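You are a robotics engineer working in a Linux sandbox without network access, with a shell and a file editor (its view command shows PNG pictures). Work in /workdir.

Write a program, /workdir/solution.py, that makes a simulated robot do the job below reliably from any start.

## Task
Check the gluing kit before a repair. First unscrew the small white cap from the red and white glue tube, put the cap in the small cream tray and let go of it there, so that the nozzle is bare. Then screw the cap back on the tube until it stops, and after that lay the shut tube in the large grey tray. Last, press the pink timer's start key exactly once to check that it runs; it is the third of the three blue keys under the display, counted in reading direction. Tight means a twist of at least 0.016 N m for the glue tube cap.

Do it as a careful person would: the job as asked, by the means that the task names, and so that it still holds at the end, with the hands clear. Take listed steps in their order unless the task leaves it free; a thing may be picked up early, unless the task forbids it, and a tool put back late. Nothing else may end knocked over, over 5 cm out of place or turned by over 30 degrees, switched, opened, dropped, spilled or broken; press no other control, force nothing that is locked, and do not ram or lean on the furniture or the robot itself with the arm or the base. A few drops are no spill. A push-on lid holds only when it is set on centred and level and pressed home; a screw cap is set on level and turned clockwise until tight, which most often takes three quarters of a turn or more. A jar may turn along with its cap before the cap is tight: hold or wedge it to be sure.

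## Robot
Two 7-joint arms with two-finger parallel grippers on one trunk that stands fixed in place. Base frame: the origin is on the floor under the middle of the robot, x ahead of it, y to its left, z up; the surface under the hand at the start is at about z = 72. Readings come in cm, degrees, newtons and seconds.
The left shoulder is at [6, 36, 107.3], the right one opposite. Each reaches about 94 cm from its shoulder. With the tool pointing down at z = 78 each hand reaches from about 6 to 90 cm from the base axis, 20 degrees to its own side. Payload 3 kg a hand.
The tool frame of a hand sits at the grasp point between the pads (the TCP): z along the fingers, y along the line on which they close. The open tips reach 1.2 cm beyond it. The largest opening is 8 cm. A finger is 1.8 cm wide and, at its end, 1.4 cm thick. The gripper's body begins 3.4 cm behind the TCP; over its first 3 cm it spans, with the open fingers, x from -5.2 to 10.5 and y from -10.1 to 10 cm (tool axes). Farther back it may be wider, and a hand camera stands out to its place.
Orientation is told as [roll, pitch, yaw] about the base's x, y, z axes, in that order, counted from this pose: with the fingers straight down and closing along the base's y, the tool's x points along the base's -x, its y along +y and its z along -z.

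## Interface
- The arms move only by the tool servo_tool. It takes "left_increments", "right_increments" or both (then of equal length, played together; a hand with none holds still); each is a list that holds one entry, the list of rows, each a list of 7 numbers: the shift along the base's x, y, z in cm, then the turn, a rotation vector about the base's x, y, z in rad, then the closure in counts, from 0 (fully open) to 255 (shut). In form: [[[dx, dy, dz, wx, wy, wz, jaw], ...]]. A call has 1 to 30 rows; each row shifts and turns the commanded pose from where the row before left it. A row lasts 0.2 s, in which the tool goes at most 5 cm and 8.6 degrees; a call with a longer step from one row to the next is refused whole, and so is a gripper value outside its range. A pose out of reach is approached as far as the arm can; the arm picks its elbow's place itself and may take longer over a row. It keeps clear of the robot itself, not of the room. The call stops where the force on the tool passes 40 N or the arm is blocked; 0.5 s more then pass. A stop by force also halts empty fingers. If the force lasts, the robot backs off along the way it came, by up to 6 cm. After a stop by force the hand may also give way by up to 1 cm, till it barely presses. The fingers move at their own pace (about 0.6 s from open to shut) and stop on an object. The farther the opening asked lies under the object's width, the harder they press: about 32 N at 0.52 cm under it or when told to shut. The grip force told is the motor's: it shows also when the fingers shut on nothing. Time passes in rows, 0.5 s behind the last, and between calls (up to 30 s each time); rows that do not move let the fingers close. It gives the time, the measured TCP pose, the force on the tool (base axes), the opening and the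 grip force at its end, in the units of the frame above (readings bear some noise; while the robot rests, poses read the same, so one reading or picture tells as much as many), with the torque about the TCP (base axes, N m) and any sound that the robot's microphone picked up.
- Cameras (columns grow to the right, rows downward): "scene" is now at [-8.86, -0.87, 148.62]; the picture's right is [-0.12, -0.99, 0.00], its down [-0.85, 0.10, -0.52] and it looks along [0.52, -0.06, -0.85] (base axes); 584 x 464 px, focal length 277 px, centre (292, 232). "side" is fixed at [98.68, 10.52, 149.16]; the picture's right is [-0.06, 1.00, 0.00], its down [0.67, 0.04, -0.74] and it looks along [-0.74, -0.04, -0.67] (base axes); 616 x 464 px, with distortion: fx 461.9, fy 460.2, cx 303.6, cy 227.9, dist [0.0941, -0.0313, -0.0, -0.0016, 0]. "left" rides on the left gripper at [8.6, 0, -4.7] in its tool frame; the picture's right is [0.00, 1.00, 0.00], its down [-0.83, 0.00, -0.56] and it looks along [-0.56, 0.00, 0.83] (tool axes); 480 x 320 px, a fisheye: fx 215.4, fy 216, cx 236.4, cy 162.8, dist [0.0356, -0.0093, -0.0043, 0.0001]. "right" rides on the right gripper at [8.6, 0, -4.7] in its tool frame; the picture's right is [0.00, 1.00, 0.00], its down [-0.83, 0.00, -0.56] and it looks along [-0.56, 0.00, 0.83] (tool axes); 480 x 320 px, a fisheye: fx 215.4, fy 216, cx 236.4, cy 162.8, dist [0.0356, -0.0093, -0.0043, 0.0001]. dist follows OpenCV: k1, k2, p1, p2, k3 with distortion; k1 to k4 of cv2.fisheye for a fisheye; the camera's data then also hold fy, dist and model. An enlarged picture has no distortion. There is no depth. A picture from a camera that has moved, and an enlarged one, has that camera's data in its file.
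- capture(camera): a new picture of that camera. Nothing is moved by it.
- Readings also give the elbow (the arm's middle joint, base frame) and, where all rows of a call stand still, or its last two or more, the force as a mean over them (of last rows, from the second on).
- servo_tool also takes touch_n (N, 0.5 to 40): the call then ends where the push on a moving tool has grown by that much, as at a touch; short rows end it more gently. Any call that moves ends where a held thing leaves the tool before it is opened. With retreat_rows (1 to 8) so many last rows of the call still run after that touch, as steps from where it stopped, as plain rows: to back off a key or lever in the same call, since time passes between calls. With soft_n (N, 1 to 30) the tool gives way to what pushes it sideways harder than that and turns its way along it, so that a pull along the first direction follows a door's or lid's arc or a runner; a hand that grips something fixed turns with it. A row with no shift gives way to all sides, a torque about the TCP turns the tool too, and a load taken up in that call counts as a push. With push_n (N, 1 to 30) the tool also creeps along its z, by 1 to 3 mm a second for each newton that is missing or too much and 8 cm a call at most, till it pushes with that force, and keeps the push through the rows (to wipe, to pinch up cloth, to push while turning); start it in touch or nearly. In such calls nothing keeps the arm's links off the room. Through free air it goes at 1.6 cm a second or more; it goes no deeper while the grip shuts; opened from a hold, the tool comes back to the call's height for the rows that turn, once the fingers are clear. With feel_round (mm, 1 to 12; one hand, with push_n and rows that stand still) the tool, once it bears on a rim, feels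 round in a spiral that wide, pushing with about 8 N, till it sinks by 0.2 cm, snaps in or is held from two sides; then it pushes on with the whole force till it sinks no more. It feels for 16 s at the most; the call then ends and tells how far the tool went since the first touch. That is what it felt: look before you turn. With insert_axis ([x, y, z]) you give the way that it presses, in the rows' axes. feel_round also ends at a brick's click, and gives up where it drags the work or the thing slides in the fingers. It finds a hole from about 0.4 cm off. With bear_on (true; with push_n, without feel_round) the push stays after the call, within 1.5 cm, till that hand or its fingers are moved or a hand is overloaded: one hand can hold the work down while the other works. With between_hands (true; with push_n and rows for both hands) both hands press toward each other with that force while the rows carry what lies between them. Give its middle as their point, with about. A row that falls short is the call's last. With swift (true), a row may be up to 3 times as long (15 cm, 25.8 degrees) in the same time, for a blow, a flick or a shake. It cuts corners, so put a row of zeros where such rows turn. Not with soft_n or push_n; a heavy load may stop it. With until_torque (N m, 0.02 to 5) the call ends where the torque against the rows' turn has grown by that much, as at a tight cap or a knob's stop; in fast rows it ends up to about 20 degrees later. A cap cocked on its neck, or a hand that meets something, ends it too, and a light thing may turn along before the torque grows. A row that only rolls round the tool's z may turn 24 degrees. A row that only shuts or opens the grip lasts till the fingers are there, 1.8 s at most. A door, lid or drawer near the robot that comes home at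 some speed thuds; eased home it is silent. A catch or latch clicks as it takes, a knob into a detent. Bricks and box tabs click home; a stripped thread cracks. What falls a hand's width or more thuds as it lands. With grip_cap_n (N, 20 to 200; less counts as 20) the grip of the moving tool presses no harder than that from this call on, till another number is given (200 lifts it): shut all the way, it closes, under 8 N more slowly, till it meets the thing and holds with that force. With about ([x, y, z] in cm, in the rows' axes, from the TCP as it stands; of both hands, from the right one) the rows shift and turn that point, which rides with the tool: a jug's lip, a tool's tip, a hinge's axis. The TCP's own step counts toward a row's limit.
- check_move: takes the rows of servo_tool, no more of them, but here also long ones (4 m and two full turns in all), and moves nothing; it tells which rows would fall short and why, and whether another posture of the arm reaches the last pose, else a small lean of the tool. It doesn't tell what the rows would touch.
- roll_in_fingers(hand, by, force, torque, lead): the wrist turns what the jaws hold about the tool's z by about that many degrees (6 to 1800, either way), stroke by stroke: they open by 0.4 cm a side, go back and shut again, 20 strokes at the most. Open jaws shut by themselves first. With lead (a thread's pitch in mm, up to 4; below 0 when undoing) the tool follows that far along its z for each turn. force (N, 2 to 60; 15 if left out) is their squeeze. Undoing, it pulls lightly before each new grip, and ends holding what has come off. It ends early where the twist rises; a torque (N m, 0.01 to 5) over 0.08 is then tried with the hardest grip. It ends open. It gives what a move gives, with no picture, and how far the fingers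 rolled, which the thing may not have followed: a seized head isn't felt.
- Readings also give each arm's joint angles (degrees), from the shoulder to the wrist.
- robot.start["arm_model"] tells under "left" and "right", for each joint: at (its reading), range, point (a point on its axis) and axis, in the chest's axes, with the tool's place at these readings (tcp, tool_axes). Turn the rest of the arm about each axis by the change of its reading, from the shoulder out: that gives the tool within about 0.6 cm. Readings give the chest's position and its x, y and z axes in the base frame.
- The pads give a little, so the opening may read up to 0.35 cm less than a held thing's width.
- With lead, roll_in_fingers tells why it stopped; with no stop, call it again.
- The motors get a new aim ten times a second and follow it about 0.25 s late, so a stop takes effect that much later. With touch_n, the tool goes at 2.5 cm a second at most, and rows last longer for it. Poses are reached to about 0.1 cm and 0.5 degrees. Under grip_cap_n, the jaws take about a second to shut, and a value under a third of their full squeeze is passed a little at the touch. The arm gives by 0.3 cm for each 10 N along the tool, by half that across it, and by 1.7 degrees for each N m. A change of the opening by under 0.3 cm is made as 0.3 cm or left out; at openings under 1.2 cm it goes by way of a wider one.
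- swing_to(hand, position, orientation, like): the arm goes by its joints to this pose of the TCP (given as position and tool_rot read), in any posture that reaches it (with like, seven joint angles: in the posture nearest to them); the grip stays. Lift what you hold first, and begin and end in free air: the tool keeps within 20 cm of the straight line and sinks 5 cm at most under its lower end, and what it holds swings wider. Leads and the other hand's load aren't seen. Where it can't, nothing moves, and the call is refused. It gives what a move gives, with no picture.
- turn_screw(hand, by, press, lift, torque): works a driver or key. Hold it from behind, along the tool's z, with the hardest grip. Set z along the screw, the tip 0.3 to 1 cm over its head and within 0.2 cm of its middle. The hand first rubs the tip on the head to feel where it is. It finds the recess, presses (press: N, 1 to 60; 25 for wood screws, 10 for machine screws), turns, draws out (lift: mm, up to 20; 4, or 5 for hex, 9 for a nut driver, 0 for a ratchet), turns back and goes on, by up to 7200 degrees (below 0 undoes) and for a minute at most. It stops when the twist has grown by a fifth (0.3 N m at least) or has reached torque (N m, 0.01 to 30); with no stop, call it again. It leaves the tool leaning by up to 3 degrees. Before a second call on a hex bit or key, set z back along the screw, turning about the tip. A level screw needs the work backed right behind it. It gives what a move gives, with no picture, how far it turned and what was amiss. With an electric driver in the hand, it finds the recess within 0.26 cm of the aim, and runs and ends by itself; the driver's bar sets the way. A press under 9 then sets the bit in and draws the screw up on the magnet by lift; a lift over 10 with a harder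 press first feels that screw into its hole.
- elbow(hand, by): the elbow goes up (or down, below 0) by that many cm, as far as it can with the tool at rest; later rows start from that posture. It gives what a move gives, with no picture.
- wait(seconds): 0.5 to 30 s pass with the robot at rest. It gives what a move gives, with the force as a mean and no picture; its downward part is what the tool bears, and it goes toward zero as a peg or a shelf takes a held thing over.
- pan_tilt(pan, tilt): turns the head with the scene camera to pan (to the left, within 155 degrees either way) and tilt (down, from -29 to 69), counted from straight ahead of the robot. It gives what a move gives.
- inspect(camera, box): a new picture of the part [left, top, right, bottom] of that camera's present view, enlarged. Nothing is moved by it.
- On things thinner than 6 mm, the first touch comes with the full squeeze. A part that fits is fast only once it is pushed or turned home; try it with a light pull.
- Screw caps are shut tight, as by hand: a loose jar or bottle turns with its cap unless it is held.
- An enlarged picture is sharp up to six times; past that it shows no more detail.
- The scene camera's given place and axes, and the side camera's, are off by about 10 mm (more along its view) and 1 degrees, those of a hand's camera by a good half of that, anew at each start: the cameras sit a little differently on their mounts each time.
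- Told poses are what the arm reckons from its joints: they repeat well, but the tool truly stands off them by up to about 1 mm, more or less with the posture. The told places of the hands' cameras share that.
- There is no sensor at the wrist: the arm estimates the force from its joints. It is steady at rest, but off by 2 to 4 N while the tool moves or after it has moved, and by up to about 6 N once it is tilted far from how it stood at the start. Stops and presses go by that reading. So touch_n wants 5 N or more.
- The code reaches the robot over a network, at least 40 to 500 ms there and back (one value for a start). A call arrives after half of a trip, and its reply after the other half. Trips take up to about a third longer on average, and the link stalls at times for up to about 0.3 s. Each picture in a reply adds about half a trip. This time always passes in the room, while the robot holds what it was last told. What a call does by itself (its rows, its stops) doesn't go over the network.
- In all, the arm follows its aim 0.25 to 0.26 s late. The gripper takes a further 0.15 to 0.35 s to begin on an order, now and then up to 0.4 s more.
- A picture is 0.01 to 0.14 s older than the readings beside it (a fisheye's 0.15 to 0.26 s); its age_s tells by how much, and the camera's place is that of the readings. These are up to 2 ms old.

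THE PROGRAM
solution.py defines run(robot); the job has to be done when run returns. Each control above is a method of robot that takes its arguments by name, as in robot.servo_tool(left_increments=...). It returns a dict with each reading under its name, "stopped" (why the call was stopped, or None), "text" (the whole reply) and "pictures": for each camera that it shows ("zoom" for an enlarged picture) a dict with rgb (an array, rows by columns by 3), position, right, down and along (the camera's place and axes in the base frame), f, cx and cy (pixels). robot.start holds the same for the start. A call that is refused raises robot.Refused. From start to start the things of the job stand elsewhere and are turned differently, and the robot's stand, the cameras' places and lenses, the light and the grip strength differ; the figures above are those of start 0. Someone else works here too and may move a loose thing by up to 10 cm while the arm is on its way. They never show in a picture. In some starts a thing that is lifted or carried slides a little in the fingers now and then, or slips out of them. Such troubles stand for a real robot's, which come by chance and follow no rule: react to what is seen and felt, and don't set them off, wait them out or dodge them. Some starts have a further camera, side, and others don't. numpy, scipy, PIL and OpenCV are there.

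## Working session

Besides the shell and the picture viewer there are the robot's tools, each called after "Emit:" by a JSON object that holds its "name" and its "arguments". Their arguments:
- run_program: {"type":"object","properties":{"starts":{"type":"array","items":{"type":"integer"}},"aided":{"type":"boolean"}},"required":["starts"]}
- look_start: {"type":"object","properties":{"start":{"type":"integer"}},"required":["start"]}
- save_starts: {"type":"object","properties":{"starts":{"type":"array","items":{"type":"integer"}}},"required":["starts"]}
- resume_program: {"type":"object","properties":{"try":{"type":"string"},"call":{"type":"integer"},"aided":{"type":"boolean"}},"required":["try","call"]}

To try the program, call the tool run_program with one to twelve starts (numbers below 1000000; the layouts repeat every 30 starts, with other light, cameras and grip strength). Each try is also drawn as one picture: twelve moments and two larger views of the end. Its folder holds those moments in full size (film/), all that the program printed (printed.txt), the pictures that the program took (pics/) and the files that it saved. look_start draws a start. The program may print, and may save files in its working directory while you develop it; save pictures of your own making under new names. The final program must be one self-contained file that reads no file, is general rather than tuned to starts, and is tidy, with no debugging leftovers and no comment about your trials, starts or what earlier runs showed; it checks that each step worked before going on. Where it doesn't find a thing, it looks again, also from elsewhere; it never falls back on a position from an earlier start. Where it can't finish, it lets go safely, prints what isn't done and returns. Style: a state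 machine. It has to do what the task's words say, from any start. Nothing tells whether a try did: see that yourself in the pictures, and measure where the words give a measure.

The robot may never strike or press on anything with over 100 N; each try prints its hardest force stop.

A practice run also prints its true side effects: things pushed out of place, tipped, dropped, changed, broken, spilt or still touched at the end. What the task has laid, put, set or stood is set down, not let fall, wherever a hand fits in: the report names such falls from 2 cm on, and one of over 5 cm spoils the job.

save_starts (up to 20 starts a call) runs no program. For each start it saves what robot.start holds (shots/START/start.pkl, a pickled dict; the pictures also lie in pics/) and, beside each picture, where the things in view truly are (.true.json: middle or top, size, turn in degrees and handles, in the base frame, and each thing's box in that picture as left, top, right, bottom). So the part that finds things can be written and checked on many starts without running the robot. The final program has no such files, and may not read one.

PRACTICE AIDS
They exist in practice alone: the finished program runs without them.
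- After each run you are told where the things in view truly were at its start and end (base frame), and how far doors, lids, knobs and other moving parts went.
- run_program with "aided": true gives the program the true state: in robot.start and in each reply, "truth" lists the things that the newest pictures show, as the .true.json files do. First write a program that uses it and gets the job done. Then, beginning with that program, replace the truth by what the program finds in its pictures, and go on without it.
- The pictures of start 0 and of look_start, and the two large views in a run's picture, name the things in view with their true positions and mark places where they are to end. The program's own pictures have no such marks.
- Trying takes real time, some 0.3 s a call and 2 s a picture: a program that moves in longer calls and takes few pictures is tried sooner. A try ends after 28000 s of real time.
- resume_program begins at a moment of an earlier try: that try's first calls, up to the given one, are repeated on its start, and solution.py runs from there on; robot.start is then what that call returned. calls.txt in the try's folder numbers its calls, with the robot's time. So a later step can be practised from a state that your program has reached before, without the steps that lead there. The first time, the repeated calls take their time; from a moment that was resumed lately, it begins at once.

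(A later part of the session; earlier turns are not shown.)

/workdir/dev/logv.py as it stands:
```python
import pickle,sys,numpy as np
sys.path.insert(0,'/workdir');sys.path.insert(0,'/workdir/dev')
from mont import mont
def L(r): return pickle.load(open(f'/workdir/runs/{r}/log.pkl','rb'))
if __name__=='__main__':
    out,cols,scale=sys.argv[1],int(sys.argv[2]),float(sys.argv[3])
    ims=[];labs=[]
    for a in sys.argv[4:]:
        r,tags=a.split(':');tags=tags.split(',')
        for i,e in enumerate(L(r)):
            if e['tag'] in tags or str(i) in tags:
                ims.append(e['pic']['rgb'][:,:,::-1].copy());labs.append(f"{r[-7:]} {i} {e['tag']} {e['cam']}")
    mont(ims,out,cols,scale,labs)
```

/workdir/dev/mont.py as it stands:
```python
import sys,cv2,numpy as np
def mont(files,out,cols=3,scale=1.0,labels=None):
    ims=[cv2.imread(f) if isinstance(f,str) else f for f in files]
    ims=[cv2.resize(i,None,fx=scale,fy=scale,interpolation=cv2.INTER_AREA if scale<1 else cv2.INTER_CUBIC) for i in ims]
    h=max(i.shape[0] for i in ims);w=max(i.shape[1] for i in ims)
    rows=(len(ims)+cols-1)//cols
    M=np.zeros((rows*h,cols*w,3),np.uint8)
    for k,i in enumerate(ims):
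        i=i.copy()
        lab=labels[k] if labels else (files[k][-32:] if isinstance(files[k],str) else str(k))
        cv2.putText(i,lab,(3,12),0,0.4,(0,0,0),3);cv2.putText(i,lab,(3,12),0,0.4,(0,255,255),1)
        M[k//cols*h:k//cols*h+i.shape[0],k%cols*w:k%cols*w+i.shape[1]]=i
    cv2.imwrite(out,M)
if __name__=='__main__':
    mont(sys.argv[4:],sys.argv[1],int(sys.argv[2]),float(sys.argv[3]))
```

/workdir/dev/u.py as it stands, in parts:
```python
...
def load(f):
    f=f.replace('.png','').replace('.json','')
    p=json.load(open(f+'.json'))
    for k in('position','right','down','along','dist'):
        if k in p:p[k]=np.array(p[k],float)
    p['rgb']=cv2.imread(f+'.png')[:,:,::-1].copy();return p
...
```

View /workdir/v/m1.png

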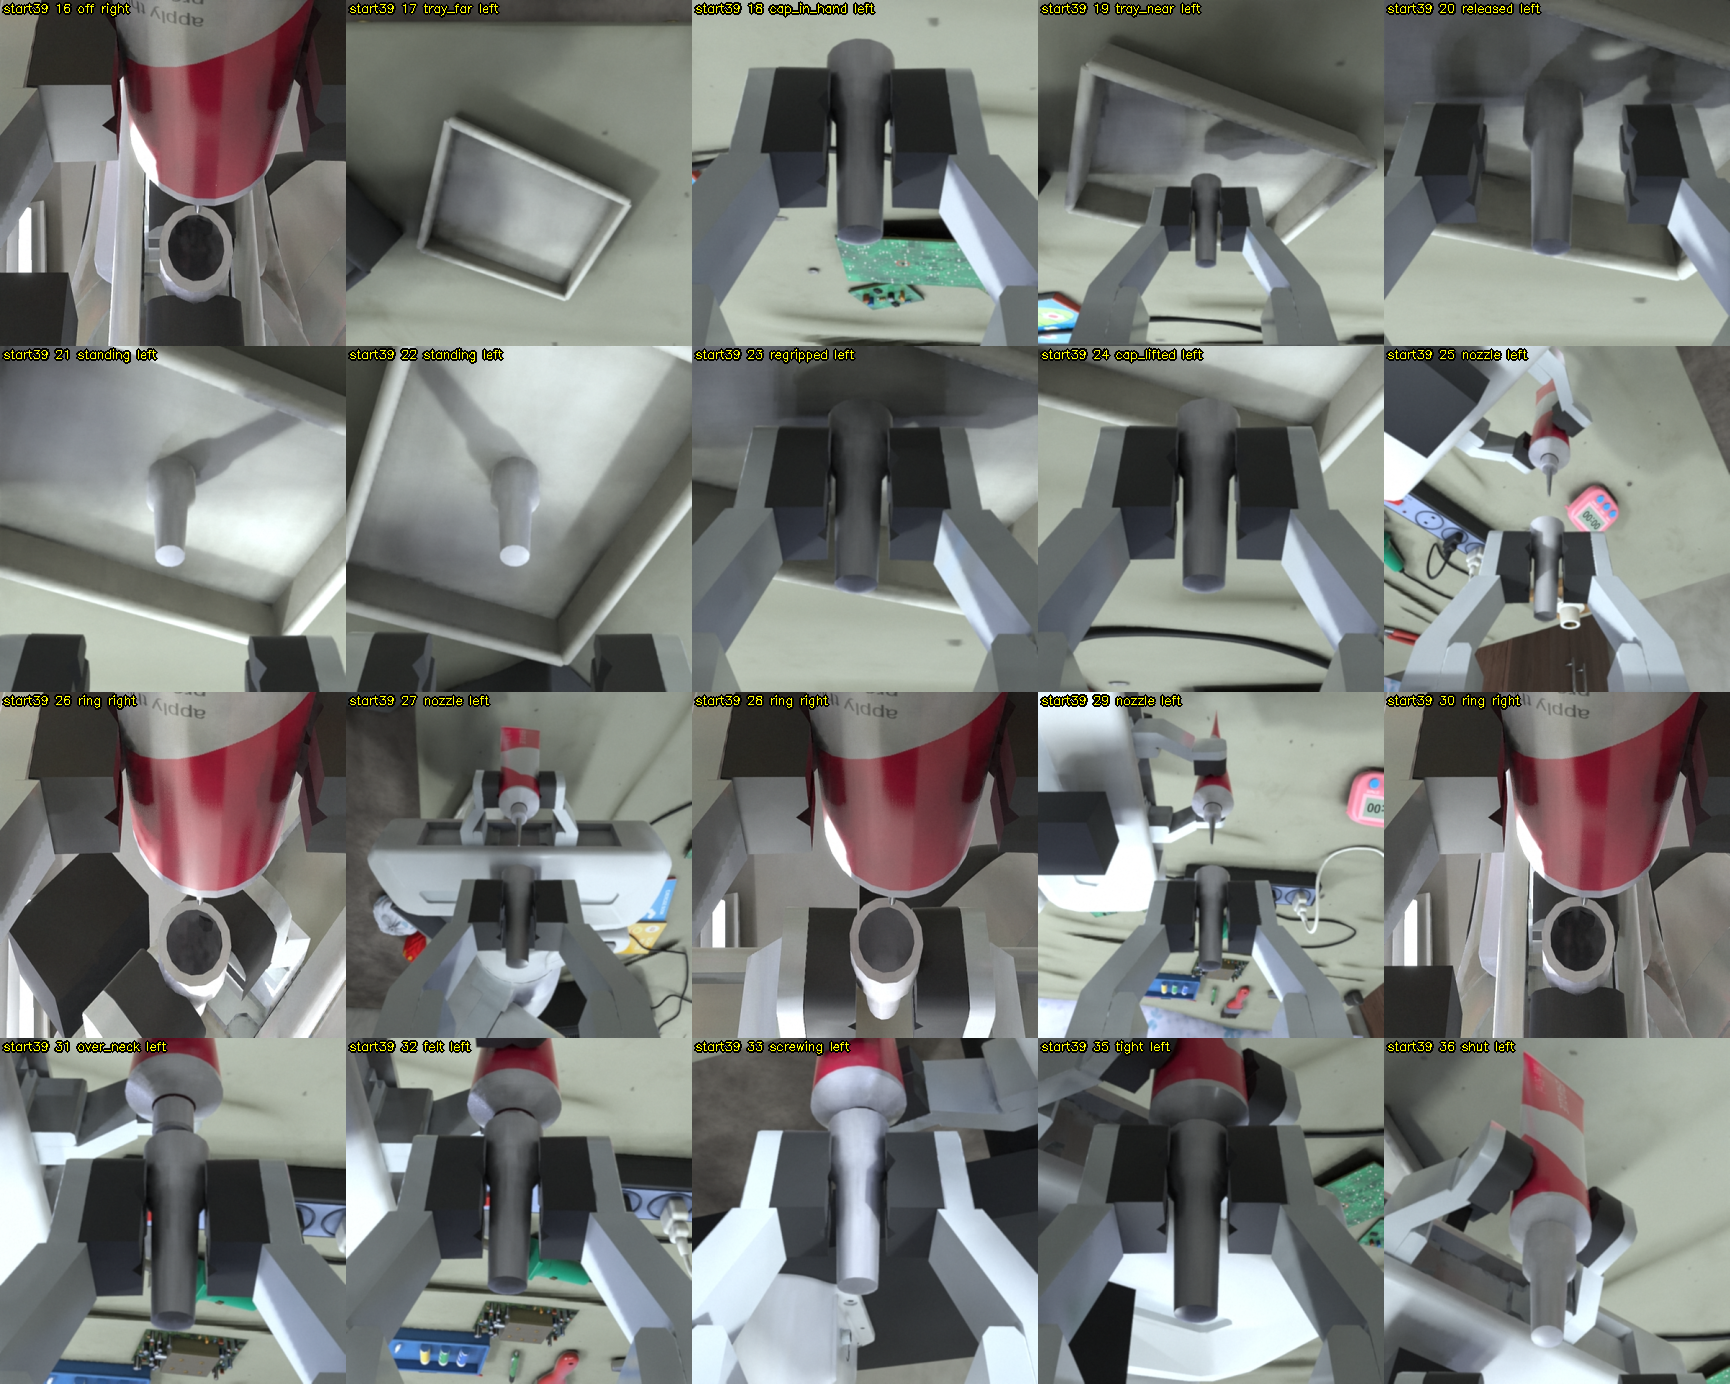

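View /workdir/v/m2.png

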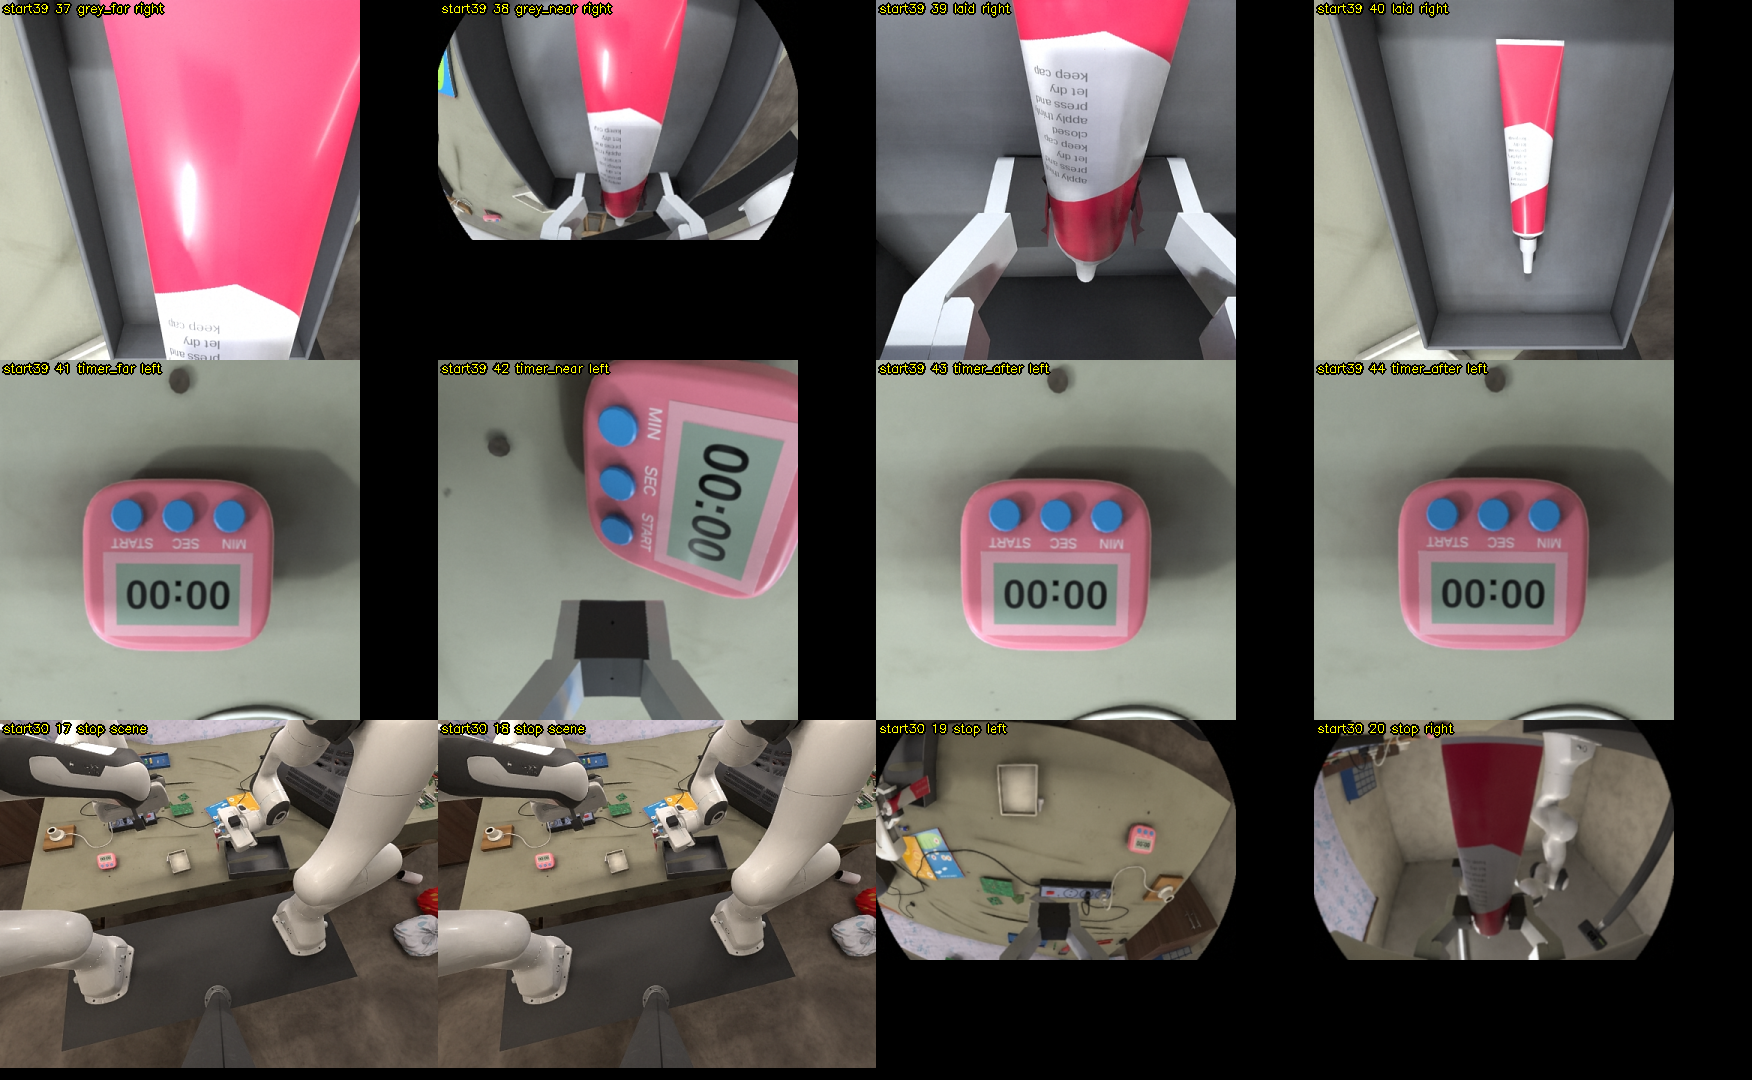

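```bash
cd /workdir; python3 dev/logv.py v/m1.png 4 1.0 013_start30:1,2,5 013_start33:1,2,5 013_start56:1,2,5,18,42 013_start33:18; python3 - <<'E'
import sys;sys.path.insert(0,'/workdir/dev')
from logv import *
e=L('013_start33')[18]
print({k:v for k,v in e['pic'].items() if k!='rgb'});print(e['state']);
for t in e['truth']:print(t)
E
```

```text
{'position': array([60.75,  3.94, 88.85]), 'right': array([0.0032, 1.    , 0.0031]), 'down': array([ 0.8273, -0.0044,  0.5617]), 'along': array([ 5.617e-01,  7.000e-04, -8.273e-01]), 'f': 707.2, 'cx': 243.8, 'cy': -153.5, 'age_s': 0.185}
{'clock': 60.2, 'left_position': [69.35, 3.88, 84.06], 'left_tool_rot': [0.2, 0.2, -0.1], 'left_force': [1.1, 0.2, -3.3], 'left_moment': [-0.17, -0.01, 0.09], 'left_finger_gap': 1.12, 'left_grasp_force': 19.4, 'left_joint angles': [18.1, 45.2, 10.9, 86.6, -10.3, 49.4, 32.5], 'left_elbow': [32.3, 25.8, 123.8], 'right_position': [54.75, -14.06, 89.04], 'right_tool_rot': [-102.6, -89.9, -157.5], 'right_force': [3.4, 1.8, -0.3], 'right_moment': [-0.21, 0.0, 0.06], 'right_finger_gap': 2.35, 'right_grasp_force': 17.6, 'right_joint angles': [-14.0, 36.5, 16.0, 120.1, 76.2, 86.1, -154.3], 'right_elbow': [31.01, -39.9, 128.01], "left joints allow a turn about the tool's z of": [260.0, -110.0], "right joints allow a turn about the tool's z of": [270.0, -50.0], 'left_mean force': [-0.72, 0.35, -0.53], 'right_mean force': [2.98, 1.68, 0.11]}
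{'name': 'glue tube', 'centre': [54.7, -13.5, 86.7], 'size': [3.8, 2.3, 14.2], 'yaw': -175.0, 'tilt': 1, 'foot_top_z': [79.6, 93.8]}
{'name': 'glue tube cap', 'centre': [69.5, 4.0, 83.8], 'size': [1.4, 1.2, 3.2], 'yaw': 120.0, 'tilt': 1, 'foot_top_z': [82.2, 85.5]}
{'name': 'screw tray', 'top': [67.5, 3.9, 72.6], 'size': [10.0, 7.0], 'yaw': -83.0}
{'name': 'scrap tray', 'top': [50.2, -19.2, 72.3], 'size': [25.0, 17.0], 'yaw': 101.0}
{'name': 'timer start key', 'centre': [60.4, 30.0, 74.3], 'handles': [[60.4, 30.0, 74.4]], 'moves': 'slides', 'axis': [0.44, 0.0, -0.9], 'now': -0.0, 'shut_open': [0.0, 0.2]}
{'name': 'screw tray', 'centre': [67.4, 3.9, 73.2], 'size': [11.0, 8.0, 1.8], 'yaw': -83.0, 'tilt': 5, 'foot_top_z': [72.0, 74.4]}
{'name': 'scrap tray', 'centre': [50.2, -19.2, 74.6], 'size': [26.0, 18.0, 5.0], 'yaw': 101.0, 'tilt': 1, 'foot_top_z': [71.9, 77.3]}
{'name': 'power strip switch', 'centre': [84.6, 11.8, 75.4], 'handles': [[84.6, 11.8, 75.8]], 'moves': 'turns', 'axis': [1.0, 0.07, 0.0], 'pivot': [84.6, 11.8, 75.3], 'now': -0.0, 'shut_open': [0.0, 24.0]}
{'name': 'red-ringed circuit board', 'centre': [88.5, -5.1, 72.7], 'size': [11.0, 7.5, 1.6], 'yaw': -84.0, 'tilt': 4, 'foot_top_z': [71.5, 74.0]}
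{'name': 'power strip', 'centre': [84.1, 19.2, 73.6], 'size': [24.6, 5.6, 3.2], 'yaw': -86.0, 'tilt': 0, 'foot_top_z': [72.0, 75.2]}
{'name': 'soldering iron plug', 'centre': [83.8, 23.0, 76.5], 'size': [1.5, 3.5, 5.9], 'yaw': -86.0, 'tilt': 0, 'foot_top_z': [73.5, 79.4]}
{'name': 'circuit board shard', 'centre': [95.0, 1.7, 72.1], 'size': [5.3, 6.5, 0.2], 'yaw': -85.0, 'tilt': 0, 'foot_top_z': [72.0, 72.2]}
{'name': 'soldering iron stand', 'centre': [93.8, 10.9, 73.5], 'size': [9.5, 5.0, 3.1], 'yaw': -122.0, 'tilt': 0, 'foot_top_z': [72.0, 75.1]}
{'name': 'test lamp plug', 'centre': [83.4, 28.0, 76.5], 'size': [1.5, 3.5, 5.9], 'yaw': -86.0, 'tilt': 0, 'foot_top_z': [73.5, 79.4]}
{'name': 'pink kitchen timer', 'centre': [63.0, 32.0, 74.3], 'size': [7.8, 7.7, 4.5], 'yaw': -90.0, 'tilt': 0, 'foot_top_z': [72.0, 76.5]}
{'name': 'timer second key', 'centre': [60.4, 32.0, 74.3], 'handles': [[60.4, 32.0, 74.4]], 'moves': 'slides', 'axis': [0.44, 0.0, -0.9], 'now': -0.0, 'shut_open': [0.0, 0.2]}
```

View /workdir/v/m1.png

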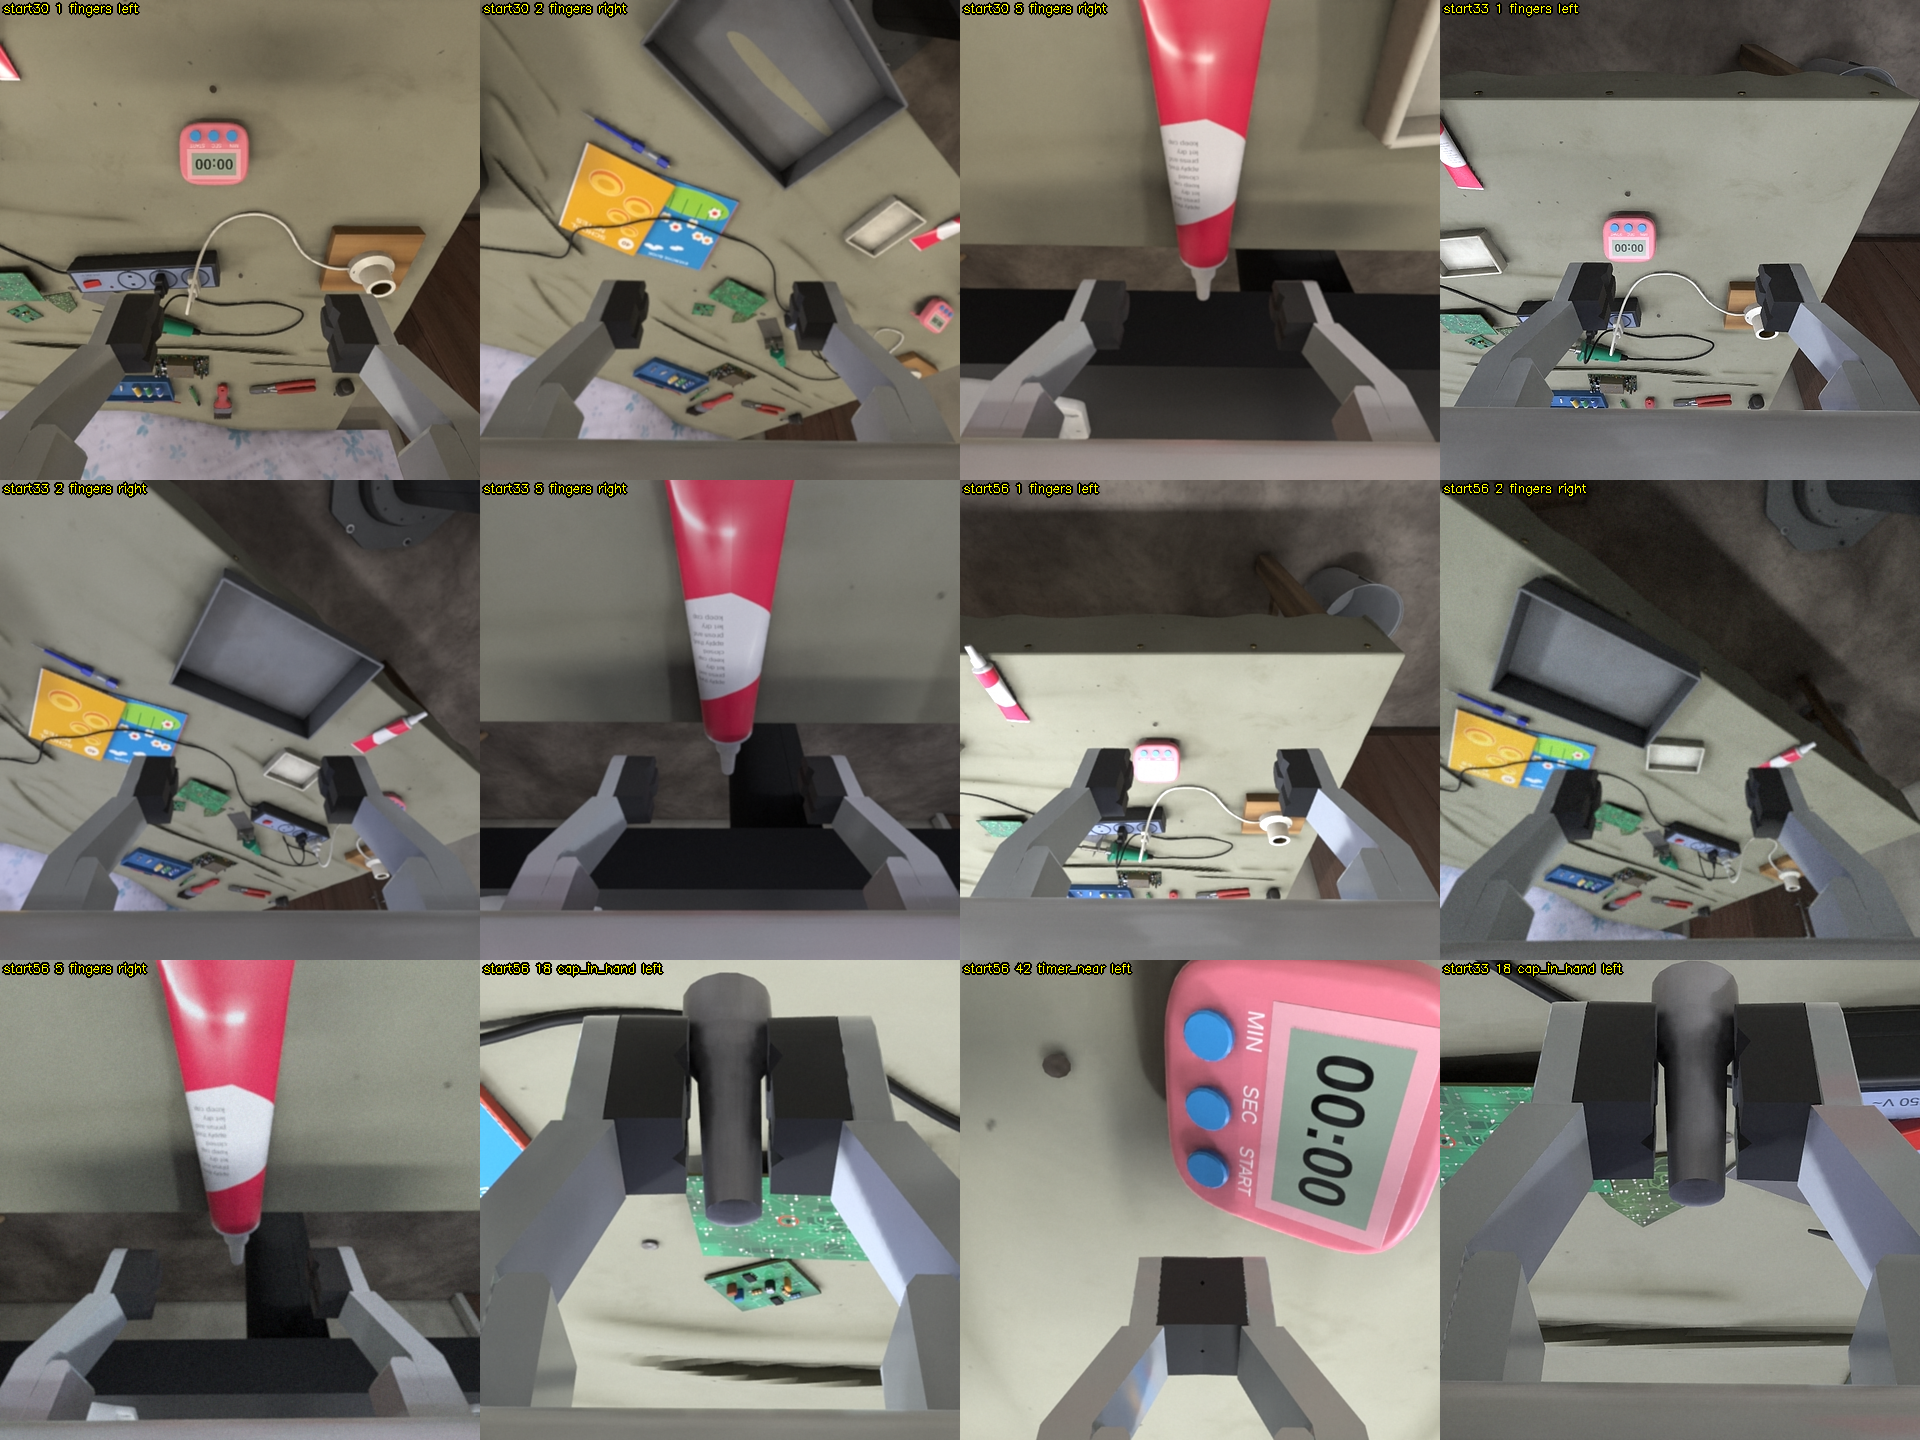

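```bash
cd /workdir; mkdir -p src; cat > src/a_geometry.py <<'E'
import cv2
import numpy as np
from scipy.spatial.transform import Rotation

# ------------------------------------------------------------------ geometry
# Lengths are in cm and angles in degrees.  A pose is a 4 x 4 matrix.

X, Y, Z = np.eye(3)


def pose(position=(0, 0, 0), axes=np.eye(3)):
    matrix = np.eye(4)
    matrix[:3, :3], matrix[:3, 3] = axes, position
    return matrix


def turn(axis, angle):
    return Rotation.from_rotvec(np.radians(angle) * np.asarray(axis, float)).as_matrix()


def nudge(step):
    """The pose for a shift (three numbers) and a rotation vector (up to three more)."""
    step = np.r_[step, np.zeros(6 - len(step))]
    return pose(step[:3], turn(step[3:], 1))


def inverse(matrix):
    return np.linalg.inv(matrix)


def carry(matrix, points):
    return np.asarray(points, float) @ matrix[:3, :3].T + matrix[:3, 3]


def unit(vectors):
    return vectors / (np.linalg.norm(vectors, axis=-1, keepdims=True) + 1e-12)


def frame(z_axis, x_hint):
    """Axes with the given z, and x as near to the hint as it can be."""
    z_axis = unit(np.asarray(z_axis, float))
    x_axis = unit(x_hint - z_axis * (z_axis @ x_hint))
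    return np.c_[x_axis, np.cross(z_axis, x_axis), z_axis]


def heading(yaw):
    return turn(Z, yaw) @ X


def yaw_of(vector):
    return float(np.degrees(np.arctan2(vector[1], vector[0])))


def angle_between(a, b):
    return float(np.degrees(np.arccos(np.clip(unit(a) @ unit(b), -1, 1))))


def wrap(angle, lowest=-180.0, period=360.0):
    return (angle - lowest) % period + lowest


def pointing_down(yaw, lean=0.0):
    """Tool axes with the fingers down; a lean lifts the side of the hand camera."""
    return turn(Z, yaw) @ turn(Y, lean) @ np.diag([-1.0, 1.0, -1.0])


def ball(centre, radius):
    return centre + radius * np.r_[np.eye(3), -np.eye(3)]

E
cat > src/b_fit.py <<'E'

# ------------------------------------------------------------------ pictures

ANY_EDGE, DARK, RED, BLUE = (0, 0, 0), (-1, 0, 0), (0, 1, 0), (0, -1, 0)


def tints(rgb):
    """Brightness, redness and blueness, as logarithms so that shade matters little."""
    red, green, blue = np.moveaxis(np.log(rgb.astype(np.float32) + 25), -1, 0)
    return np.dstack([(red + green + blue) / 3, red - green, blue - green])


def gradients(image, blur):
    smooth = cv2.GaussianBlur(image, (0, 0), blur)
    return [cv2.Sobel(smooth, cv2.CV_32F, dx, 1 - dx, scale=1 / 8) for dx in (1, 0)]


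def told_eye(picture):
    axes = np.array([picture[name] for name in ("right", "down", "along")], float).T
    return pose(picture["position"], Rotation.from_matrix(axes).as_matrix())


def pixels(lens, points):
    """Where points given in a camera's own axes show in its picture."""
    x, y, z = np.asarray(points, float).T
    radius = np.hypot(x, y) + 1e-9
    if lens.get("model") == "fisheye":
        angle = np.arctan2(radius, z)
        scale = angle * np.polyval([*lens["dist"][::-1], 1], angle ** 2) / radius
    else:
        scale = 1 / np.maximum(z, 1e-3)
    return np.c_[lens["cx"] + lens["f"] * x * scale,
                 lens["cy"] + lens.get("fy", lens["f"]) * y * scale]


class View:
    """A picture, the pose of the eye that took it, and that of the hand under the eye."""

    def __init__(self, picture, eye, tool=None):
        self.lens, self.eye, self.tool = picture, eye, tool
        self.rgb = np.asarray(picture["rgb"])
        self.gradients = gradients(tints(self.rgb), 1.5)
        grain = np.median(np.linalg.norm(self.gradients[0], axis=2))
        self.faint = max(0.012, 2.5 * float(grain))

    def pixels(self, points):
        return pixels(self.lens, carry(inverse(self.eye), points))

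    def edges(self, spots, normals, colours, reach, keep=6):
        """Offsets and weights of the clearest edges along the normal of each spot."""
        steps = np.arange(-reach - 1, reach + 2)
        grid = (spots[:, None] + steps[:, None] * normals[:, None]).astype(np.float32)
        gx, gy = (cv2.remap(g, grid, None, cv2.INTER_LINEAR) for g in self.gradients)
        nx, ny = normals.T[:, :, None, None]
        coloured = colours.any(axis=1)[:, None]

        def size(gradient):
            signed = -(gradient * colours[:, None]).sum(axis=2)
            return np.where(coloured, signed, np.linalg.norm(gradient, axis=2))

        across, along = size(gx * nx + gy * ny), abs(size(gy * nx - gx * ny))
        before, here, after = across[:, :-2], across[:, 1:-1], across[:, 2:]
        strength = np.maximum(here - 1.5 * along[:, 1:-1], 0) * (here > before) * (here >= after)
        offsets = steps[1:-1] + (before - after) / np.minimum(2 * (before + after - 2 * here), -1e-9)
        best = np.argsort(-strength, axis=1)[:, :keep]
        strength = np.take_along_axis(strength, best, 1)
        faint = np.where(coloured, 2.0, 1.0) * self.faint
        return (np.take_along_axis(offsets, best, 1).clip(-reach - 1, reach + 1),
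                strength ** 2 / (strength ** 2 + faint ** 2))


# -------------------------------------------------------------------- shapes
# A shape is a function of the eye's place in the shape's own frame.  It gives rows of
# twelve numbers: a point on an edge, the edge's tangent, the way out, the colour inside.

def edge_rows(points, tangents, outward, colour):
    return np.hstack(np.broadcast_arrays(points, tangents, np.array(outward, float),
                                         np.array(colour, float)))


def line(start, end, count, outward=Z, colour=ANY_EDGE):
    start, end = np.array(start, float), np.array(end, float)
    share = (np.arange(count)[:, None] + 1) / (count + 1)
    return edge_rows(start + share * (end - start), unit(end - start), outward, colour)


def flanks(eye, low, high, count, colour=ANY_EDGE):
    """Both outlines of the band between two sections (height, x radius, y radius)."""
    low, high = np.array(low, float), np.array(high, float)
    height, a, b = (low + (np.arange(count)[:, None] + 0.5) / count * (high - low)).T
    _, slope_a, slope_b = (high - low) / (high[0] - low[0])
    towards, distance = np.arctan2(eye[1] / b, eye[0] / a), np.hypot(eye[0] / a, eye[1] / b)
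    rows = []
    for side in (-1, 1):
        angle = towards + side * np.pi / 2
        for _ in range(3):
            widening = slope_a / a * np.cos(angle) ** 2 + slope_b / b * np.sin(angle) ** 2
            cosine = (1 + widening * (eye[2] - height)) / distance
            angle = towards + side * np.arccos(cosine.clip(-1, 1))
        c, s = np.cos(angle), np.sin(angle)
        rows.append(edge_rows(np.c_[a * c, b * s, height],
                              np.c_[slope_a * c, slope_b * s, np.ones(count)],
                              np.c_[b * c, a * s, 0 * c], colour)[abs(cosine) < 0.95])
    return np.vstack(rows)


def arc(eye, height, radius, count, span=(-180, 180), outward=None, colour=ANY_EDGE):
    """Part of a circle round the z axis; the span is counted from the side of the eye."""
    share = (np.arange(count) + 0.5) / count
    angle = np.arctan2(eye[1], eye[0]) + np.radians(span[0] + share * (span[1] - span[0]))
    radial = np.c_[np.cos(angle), np.sin(angle), np.zeros(count)]
    return edge_rows(radius * radial + height * Z, np.cross(Z, radial),
                     radial if outward is None else outward, colour)


# ------------------------------------------------------------------- fitting

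def edge_evidence(scene, values, spread, reach):
    """For all outline points: how they move with the values, and the edges near them."""
    nearby = [scene(values + 0.01 * step) for step in np.diag(spread)]
    slopes, offsets, weights, parts = [], [], [], []
    for index, (view, shape, placed) in enumerate(scene(values)):
        rows = shape(inverse(placed)[:3, 3])
        points, tangents, outward, colours = np.split(rows, 4, axis=1)

        def spots_of(points, placed=placed):
            return pixels(view.lens, carry(placed, points))

        spots = spots_of(points)
        normals = unit(spots_of(points + 0.01 * tangents) - spots) @ [[0, 1], [-1, 0]]
        way_out = spots_of(points + 0.01 * outward) - spots
        normals *= np.where((normals * way_out).sum(axis=1) < 0, -1, 1)[:, None]
        seen = ((spots > 2) & (spots < np.subtract(view.rgb.shape[1::-1], 3))).all(axis=1)
        if not seen.any():
            continue
        slope = np.array([((spots_of(points, other[index][2]) - spots) * normals).sum(axis=1)
                          for other in nearby]).T[seen] / 0.01
        far = reach or int(np.clip(3 * np.linalg.norm(slope, axis=1).max(), 5, 110))
        offset, weight = view.edges(spots[seen], normals[seen], colours[seen], far)
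        slopes.append(slope)
        offsets.append(offset)
        weights.append(weight)
        parts.append(np.full(len(slope), index))
    if not slopes:
        return None
    return np.vstack(slopes), np.vstack(offsets), np.vstack(weights), np.concatenate(parts)


def fit(scene, spread, search=True):
    """Find the values, zero within their spread, that lay outlines on edges in the pictures.

    scene(values) lists (view, shape, pose of the shape in the eye's frame).
    The result is the values and, for each entry of the list, the share of its outline found.
    """
    spread = np.array(spread, float)
    random = np.random.default_rng(0)
    best = np.zeros(len(spread))
    shares = np.zeros(len(scene(best)))
    rounds = [(None, 2500, (6, 4, 3, 2)), (14, 0, (3, 2, 1.5))] if search else [(14, 0, (5, 3, 2))]
    for reach, guesses, widths in rounds + [(5, 0, (1.5, 1.2, 1.0))]:
        evidence = edge_evidence(scene, best * spread, spread, reach)
        if evidence is None:
            return best * spread, shares
        slopes, offsets, weights, parts = (a.astype(np.float32) for a in evidence)

        def matches(trials, width):
            misses = offsets - ((trials - best) @ slopes.T).astype(np.float32)[..., None]
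            return weights * np.exp(-0.5 * (misses / np.float32(width)) ** 2), misses

        def ranked(trials, width):
            merit = np.concatenate([matches(some, width)[0].max(axis=2).sum(axis=1)
                                    for some in np.array_split(trials, len(trials) // 200 + 1)])
            return trials[np.argsort(0.004 * len(slopes) * (trials ** 2).sum(axis=1) - merit)]

        trials = np.vstack([best, 1.2 * random.normal(size=(guesses, len(spread)))])
        trials = ranked(trials, widths[0])[:40]
        for width in np.repeat(widths, 3):
            match, misses = matches(trials, width)
            trust = match.max(axis=2) / (2 * width) ** 2
            miss = (match * misses).sum(axis=2) / (match.sum(axis=2) + 1e-9)
            stiffness = (slopes.T * trust[:, None]) @ slopes + np.eye(len(spread))
            pull = (trust * miss) @ slopes - trials
            trials = trials + np.linalg.solve(stiffness, pull[..., None])[..., 0]
        winner = ranked(trials, widths[-1])[0]
        found = matches(winner[None], 1.5)[0][0].max(axis=1)
        shares = np.array([found[parts == i].sum() / max(1, (parts == i).sum())
                           for i in range(len(shares))])
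        best = winner
    return best * spread, shares

E
cat > dev/dv.py <<'E'
import sys,glob,pickle,time
sys.path.insert(0,'/workdir/dev')
from mont import mont
for _f in sorted(glob.glob('/workdir/src/[a-d]_*.py')): exec(compile(open(_f).read(),_f,'exec'))
np.set_printoptions(precision=3,suppress=True,linewidth=200)
def L(r): return pickle.load(open(f'/workdir/runs/{r}/log.pkl','rb'))
def S(k): return pickle.load(open(f'/workdir/shots/{k}/start.pkl','rb'))
def draw(items,scale=1):
    ims={}
    for view,shape,placed in items:
        im=ims.setdefault(id(view),cv2.resize(view.rgb[:,:,::-1].copy(),None,fx=scale,fy=scale,interpolation=cv2.INTER_CUBIC))
        rows=shape(inverse(placed)[:3,3])
        for (u,v),c in zip(pixels(view.lens,carry(placed,rows[:,:3])),rows[:,9:]):
            if abs(u)<5e3 and abs(v)<5e3: cv2.circle(im,(int(((u+.5)*scale-.5)*16),int(((v+.5)*scale-.5)*16)),20,(255,255,0) if c.any() else (0,255,0),-1,cv2.LINE_AA,4)
    return list(ims.values())
def rd(st,h): return pose(st[h+'_position'],Rotation.from_euler('xyz',st[h+'_tool_rot'],degrees=True).as_matrix()@np.diag([-1.,1,-1]))
E
python3 - <<'E'
exec(open('/workdir/dev/dv.py').read())
M=[]
for k in range(30):
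    s=S(k)
    for h in('left','right'):M.append(inverse(rd(s,h))@told_eye(s['pictures'][h]))
M=np.array(M);print(M.mean(0),M.std(0));print(np.degrees(np.arctan2(-M.mean(0)[0,2],M.mean(0)[2,2])))
print({k:v for k,v in s['pictures']['left'].items() if k!='rgb'})
print({k:v for k,v in s['pictures']['scene'].items() if k!='rgb'})
# back-projection of hand-picked corners
MOUNT=pose([8.6,0,-4.7],frame([-.5622,0,.827],Y))
e=L('013_start56')[18];p=e['pic'];print(e['state']['left_finger_gap'])
def bp(u,v,x):
    d=MOUNT[:3,:3]@[(u-p['cx'])/p['f'],(v-p['cy'])/p['f'],1];o=MOUNT[:3,3];return o+d*(x-o[0])/d[0]
for n,(u,v,x) in dict(a=(290,56,.9),b=(356,56,.9),c=(394,56,.9),e=(374,159,.9),f=(410,159,.9),f2=(420,159,.9),h=(291,234,-.9),i=(353,234,-.9),o=(480,240,.9),inn=(415,380,-.9),al=(207,56,.9),bl=(140,56,.9),cl=(103,56,.9),el=(124,159,.9),il=(146,234,-.9)).items():print(n,bp(u,v,x))
E
```

```text
[[ 0.    -0.827 -0.563  8.574]
 [ 1.     0.    -0.     0.01 ]
 [ 0.    -0.563  0.827 -4.7  ]
 [ 0.     0.     0.     1.   ]] [[0.001 0.001 0.001 0.046]
 [0.    0.001 0.001 0.04 ]
 [0.001 0.001 0.001 0.043]
 [0.    0.    0.    0.   ]]
34.23344865402409
{'position': array([ 39.84,  22.11, 106.51]), 'right': array([0., 1., 0.]), 'down': array([ 0.826, -0.   ,  0.564]), 'along': array([ 0.564,  0.   , -0.826]), 'f': 215.4, 'cx': 236.4, 'cy': 162.8, 'fy': 216.0, 'dist': array([ 0.036, -0.009, -0.004,  0.   ]), 'model': 'fisheye', 'age_s': 0.175}
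{'position': array([ -8.74,   0.07, 148.68]), 'right': array([ 0.009, -1.   ,  0.   ]), 'down': array([-0.85 , -0.008, -0.527]), 'along': array([ 0.527,  0.005, -0.85 ]), 'f': 235.3, 'cx': 292.0, 'cy': 232.0, 'age_s': 0.052}
1.1
a [0.9   0.651 1.6  ]
b [0.9  1.54 1.6 ]
c [0.9   2.052 1.6  ]
e [0.9   1.552 0.104]
f [0.9   1.974 0.104]
f2 [0.9   2.091 0.104]
h [-0.9    0.652  0.158]
i [-0.9    1.471  0.158]
o [ 0.9    2.536 -0.825]
inn [-0.9    1.961 -1.47 ]
al [ 0.9   -0.468  1.6  ]
bl [ 0.9  -1.37  1.6 ]
cl [ 0.9   -1.869  1.6  ]
el [ 0.9   -1.38   0.104]
il [-0.9   -1.265  0.158]
```

```bash
cd /workdir; cat > dev/fing.py <<'E'
exec(open('/workdir/dev/dv.py').read())
MOUNT=pose([8.6,0,-4.7],frame([-.5625,0,.8268],Y))
names='zt y0 yb1 yb2 yc1 yc2 zl zl2 yi xb zb yo0 yo xo yn0 yn xn'.split()
P0=dict(zt=1.2,y0=0,yb1=.92,yb2=.92,yc1=1.42,yc2=1.38,zl=-.5,zl2=-.5,yi=.85,xb=3.1,zb=-3.4,yo0=1.5,yo=2.75,xo=.95,yn0=.85,yn=1.9,xn=-.95)
def fingers(gap,P,full=True):
    rows=[]
    g=gap/2;q=type('o',(),P)
    for s in(-1,1):
        m=np.array([1,s,1]);ln=lambda a,b,n,o=Z,c=ANY_EDGE:rows.append(line((np.add(a,[0,g,0]))*m,np.add(b,[0,g,0])*m,n,np.array(o)*m,c))
        ln((.9,0,q.zt),(.9,.9,q.zt),6,Z,DARK)
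        ln((.9,q.yb1,q.zt),(.9,q.yb2,q.zl),8,Y,DARK)
        ln((.9,q.yc1,q.zt),(.9,q.yc2,q.zl),6)
        ln((.9,0,q.zl),(.9,.9,q.zl),4)
        ln((-.9,0,q.zl2),(-.9,.85,q.zl2),5,-Z,DARK)
        ln((.9,q.yb2,q.zl),(-.9,q.yi,q.zl2),6,Y,DARK)
        if gap>2: ln((-.9,q.y0,q.zl2),(-.9,q.y0,q.zt),6,-Y,DARK)
        if full:
            ln((.9,q.yo0,q.zl),(q.xo,q.yo,-2),8)
            ln((-.9,q.yn0,q.zl2),(q.xn,q.yn,-2),8)
    if full: rows.append(line((q.xb,-3,q.zb),(q.xb,3,q.zb),16))
    return np.vstack(rows)
def cams():
    out=[]
    for r in(30,33,39,56):
        log=L(f'013_start{r}')
        for h in('left','right'):
            out.append([(View(e['pic'],None),e['state'][h+'_finger_gap']) for e in log if e['cam']==h and (e['tag'] in('fingers','timer_near') or e['tag']=='tube_near')])
    return out
SP=[.35,.35,.35,.6,.6,.6]
def scene_of(c,P,full,base=np.zeros(6)):
    return lambda v:[(vw,(lambda eye,r=fingers(g,P,full):r),inverse(MOUNT@nudge(base+v))) for vw,g in c]
if __name__=='__main__':
    ims=[]
    for c in cams():
        t=time.time();sc=scene_of(c,P0,False);v,sh=fit(sc,SP);print(v,sh,time.time()-t)
        ims+=draw(scene_of(c,P0,True)(v))[:2]
    mont(ims[:12],'v/m1.png',4,1)
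E
python3 dev/fing.py
```

```text
[-0.031 -0.17   0.494 -0.058 -0.059 -0.09 ] [0.662] 0.044747352600097656
[ 0.068 -0.144 -0.623 -0.193 -0.113 -0.372] [0.594 0.432 0.409] 0.09756898880004883
[-0.126  0.423 -0.597 -0.496 -0.22  -0.174] [0.578 0.218] 0.06129145622253418
[-0.265 -0.002 -0.686 -0.313 -0.097  0.012] [0.636 0.55  0.515] 0.09196591377258301
[ 0.083 -0.017  0.015 -0.094  0.013 -0.24 ] [0.567 0.233] 0.05737781524658203
[-0.409  0.34   0.33  -0.037 -0.032 -0.193] [0.667 0.494 0.464] 0.0877389907836914
[-0.067  0.221 -0.603 -0.515 -0.119 -0.081] [0.574 0.221] 0.05596041679382324
[ 0.227 -0.294 -0.44   0.084  0.395  0.109] [0.582 0.528 0.504] 0.08697056770324707
```

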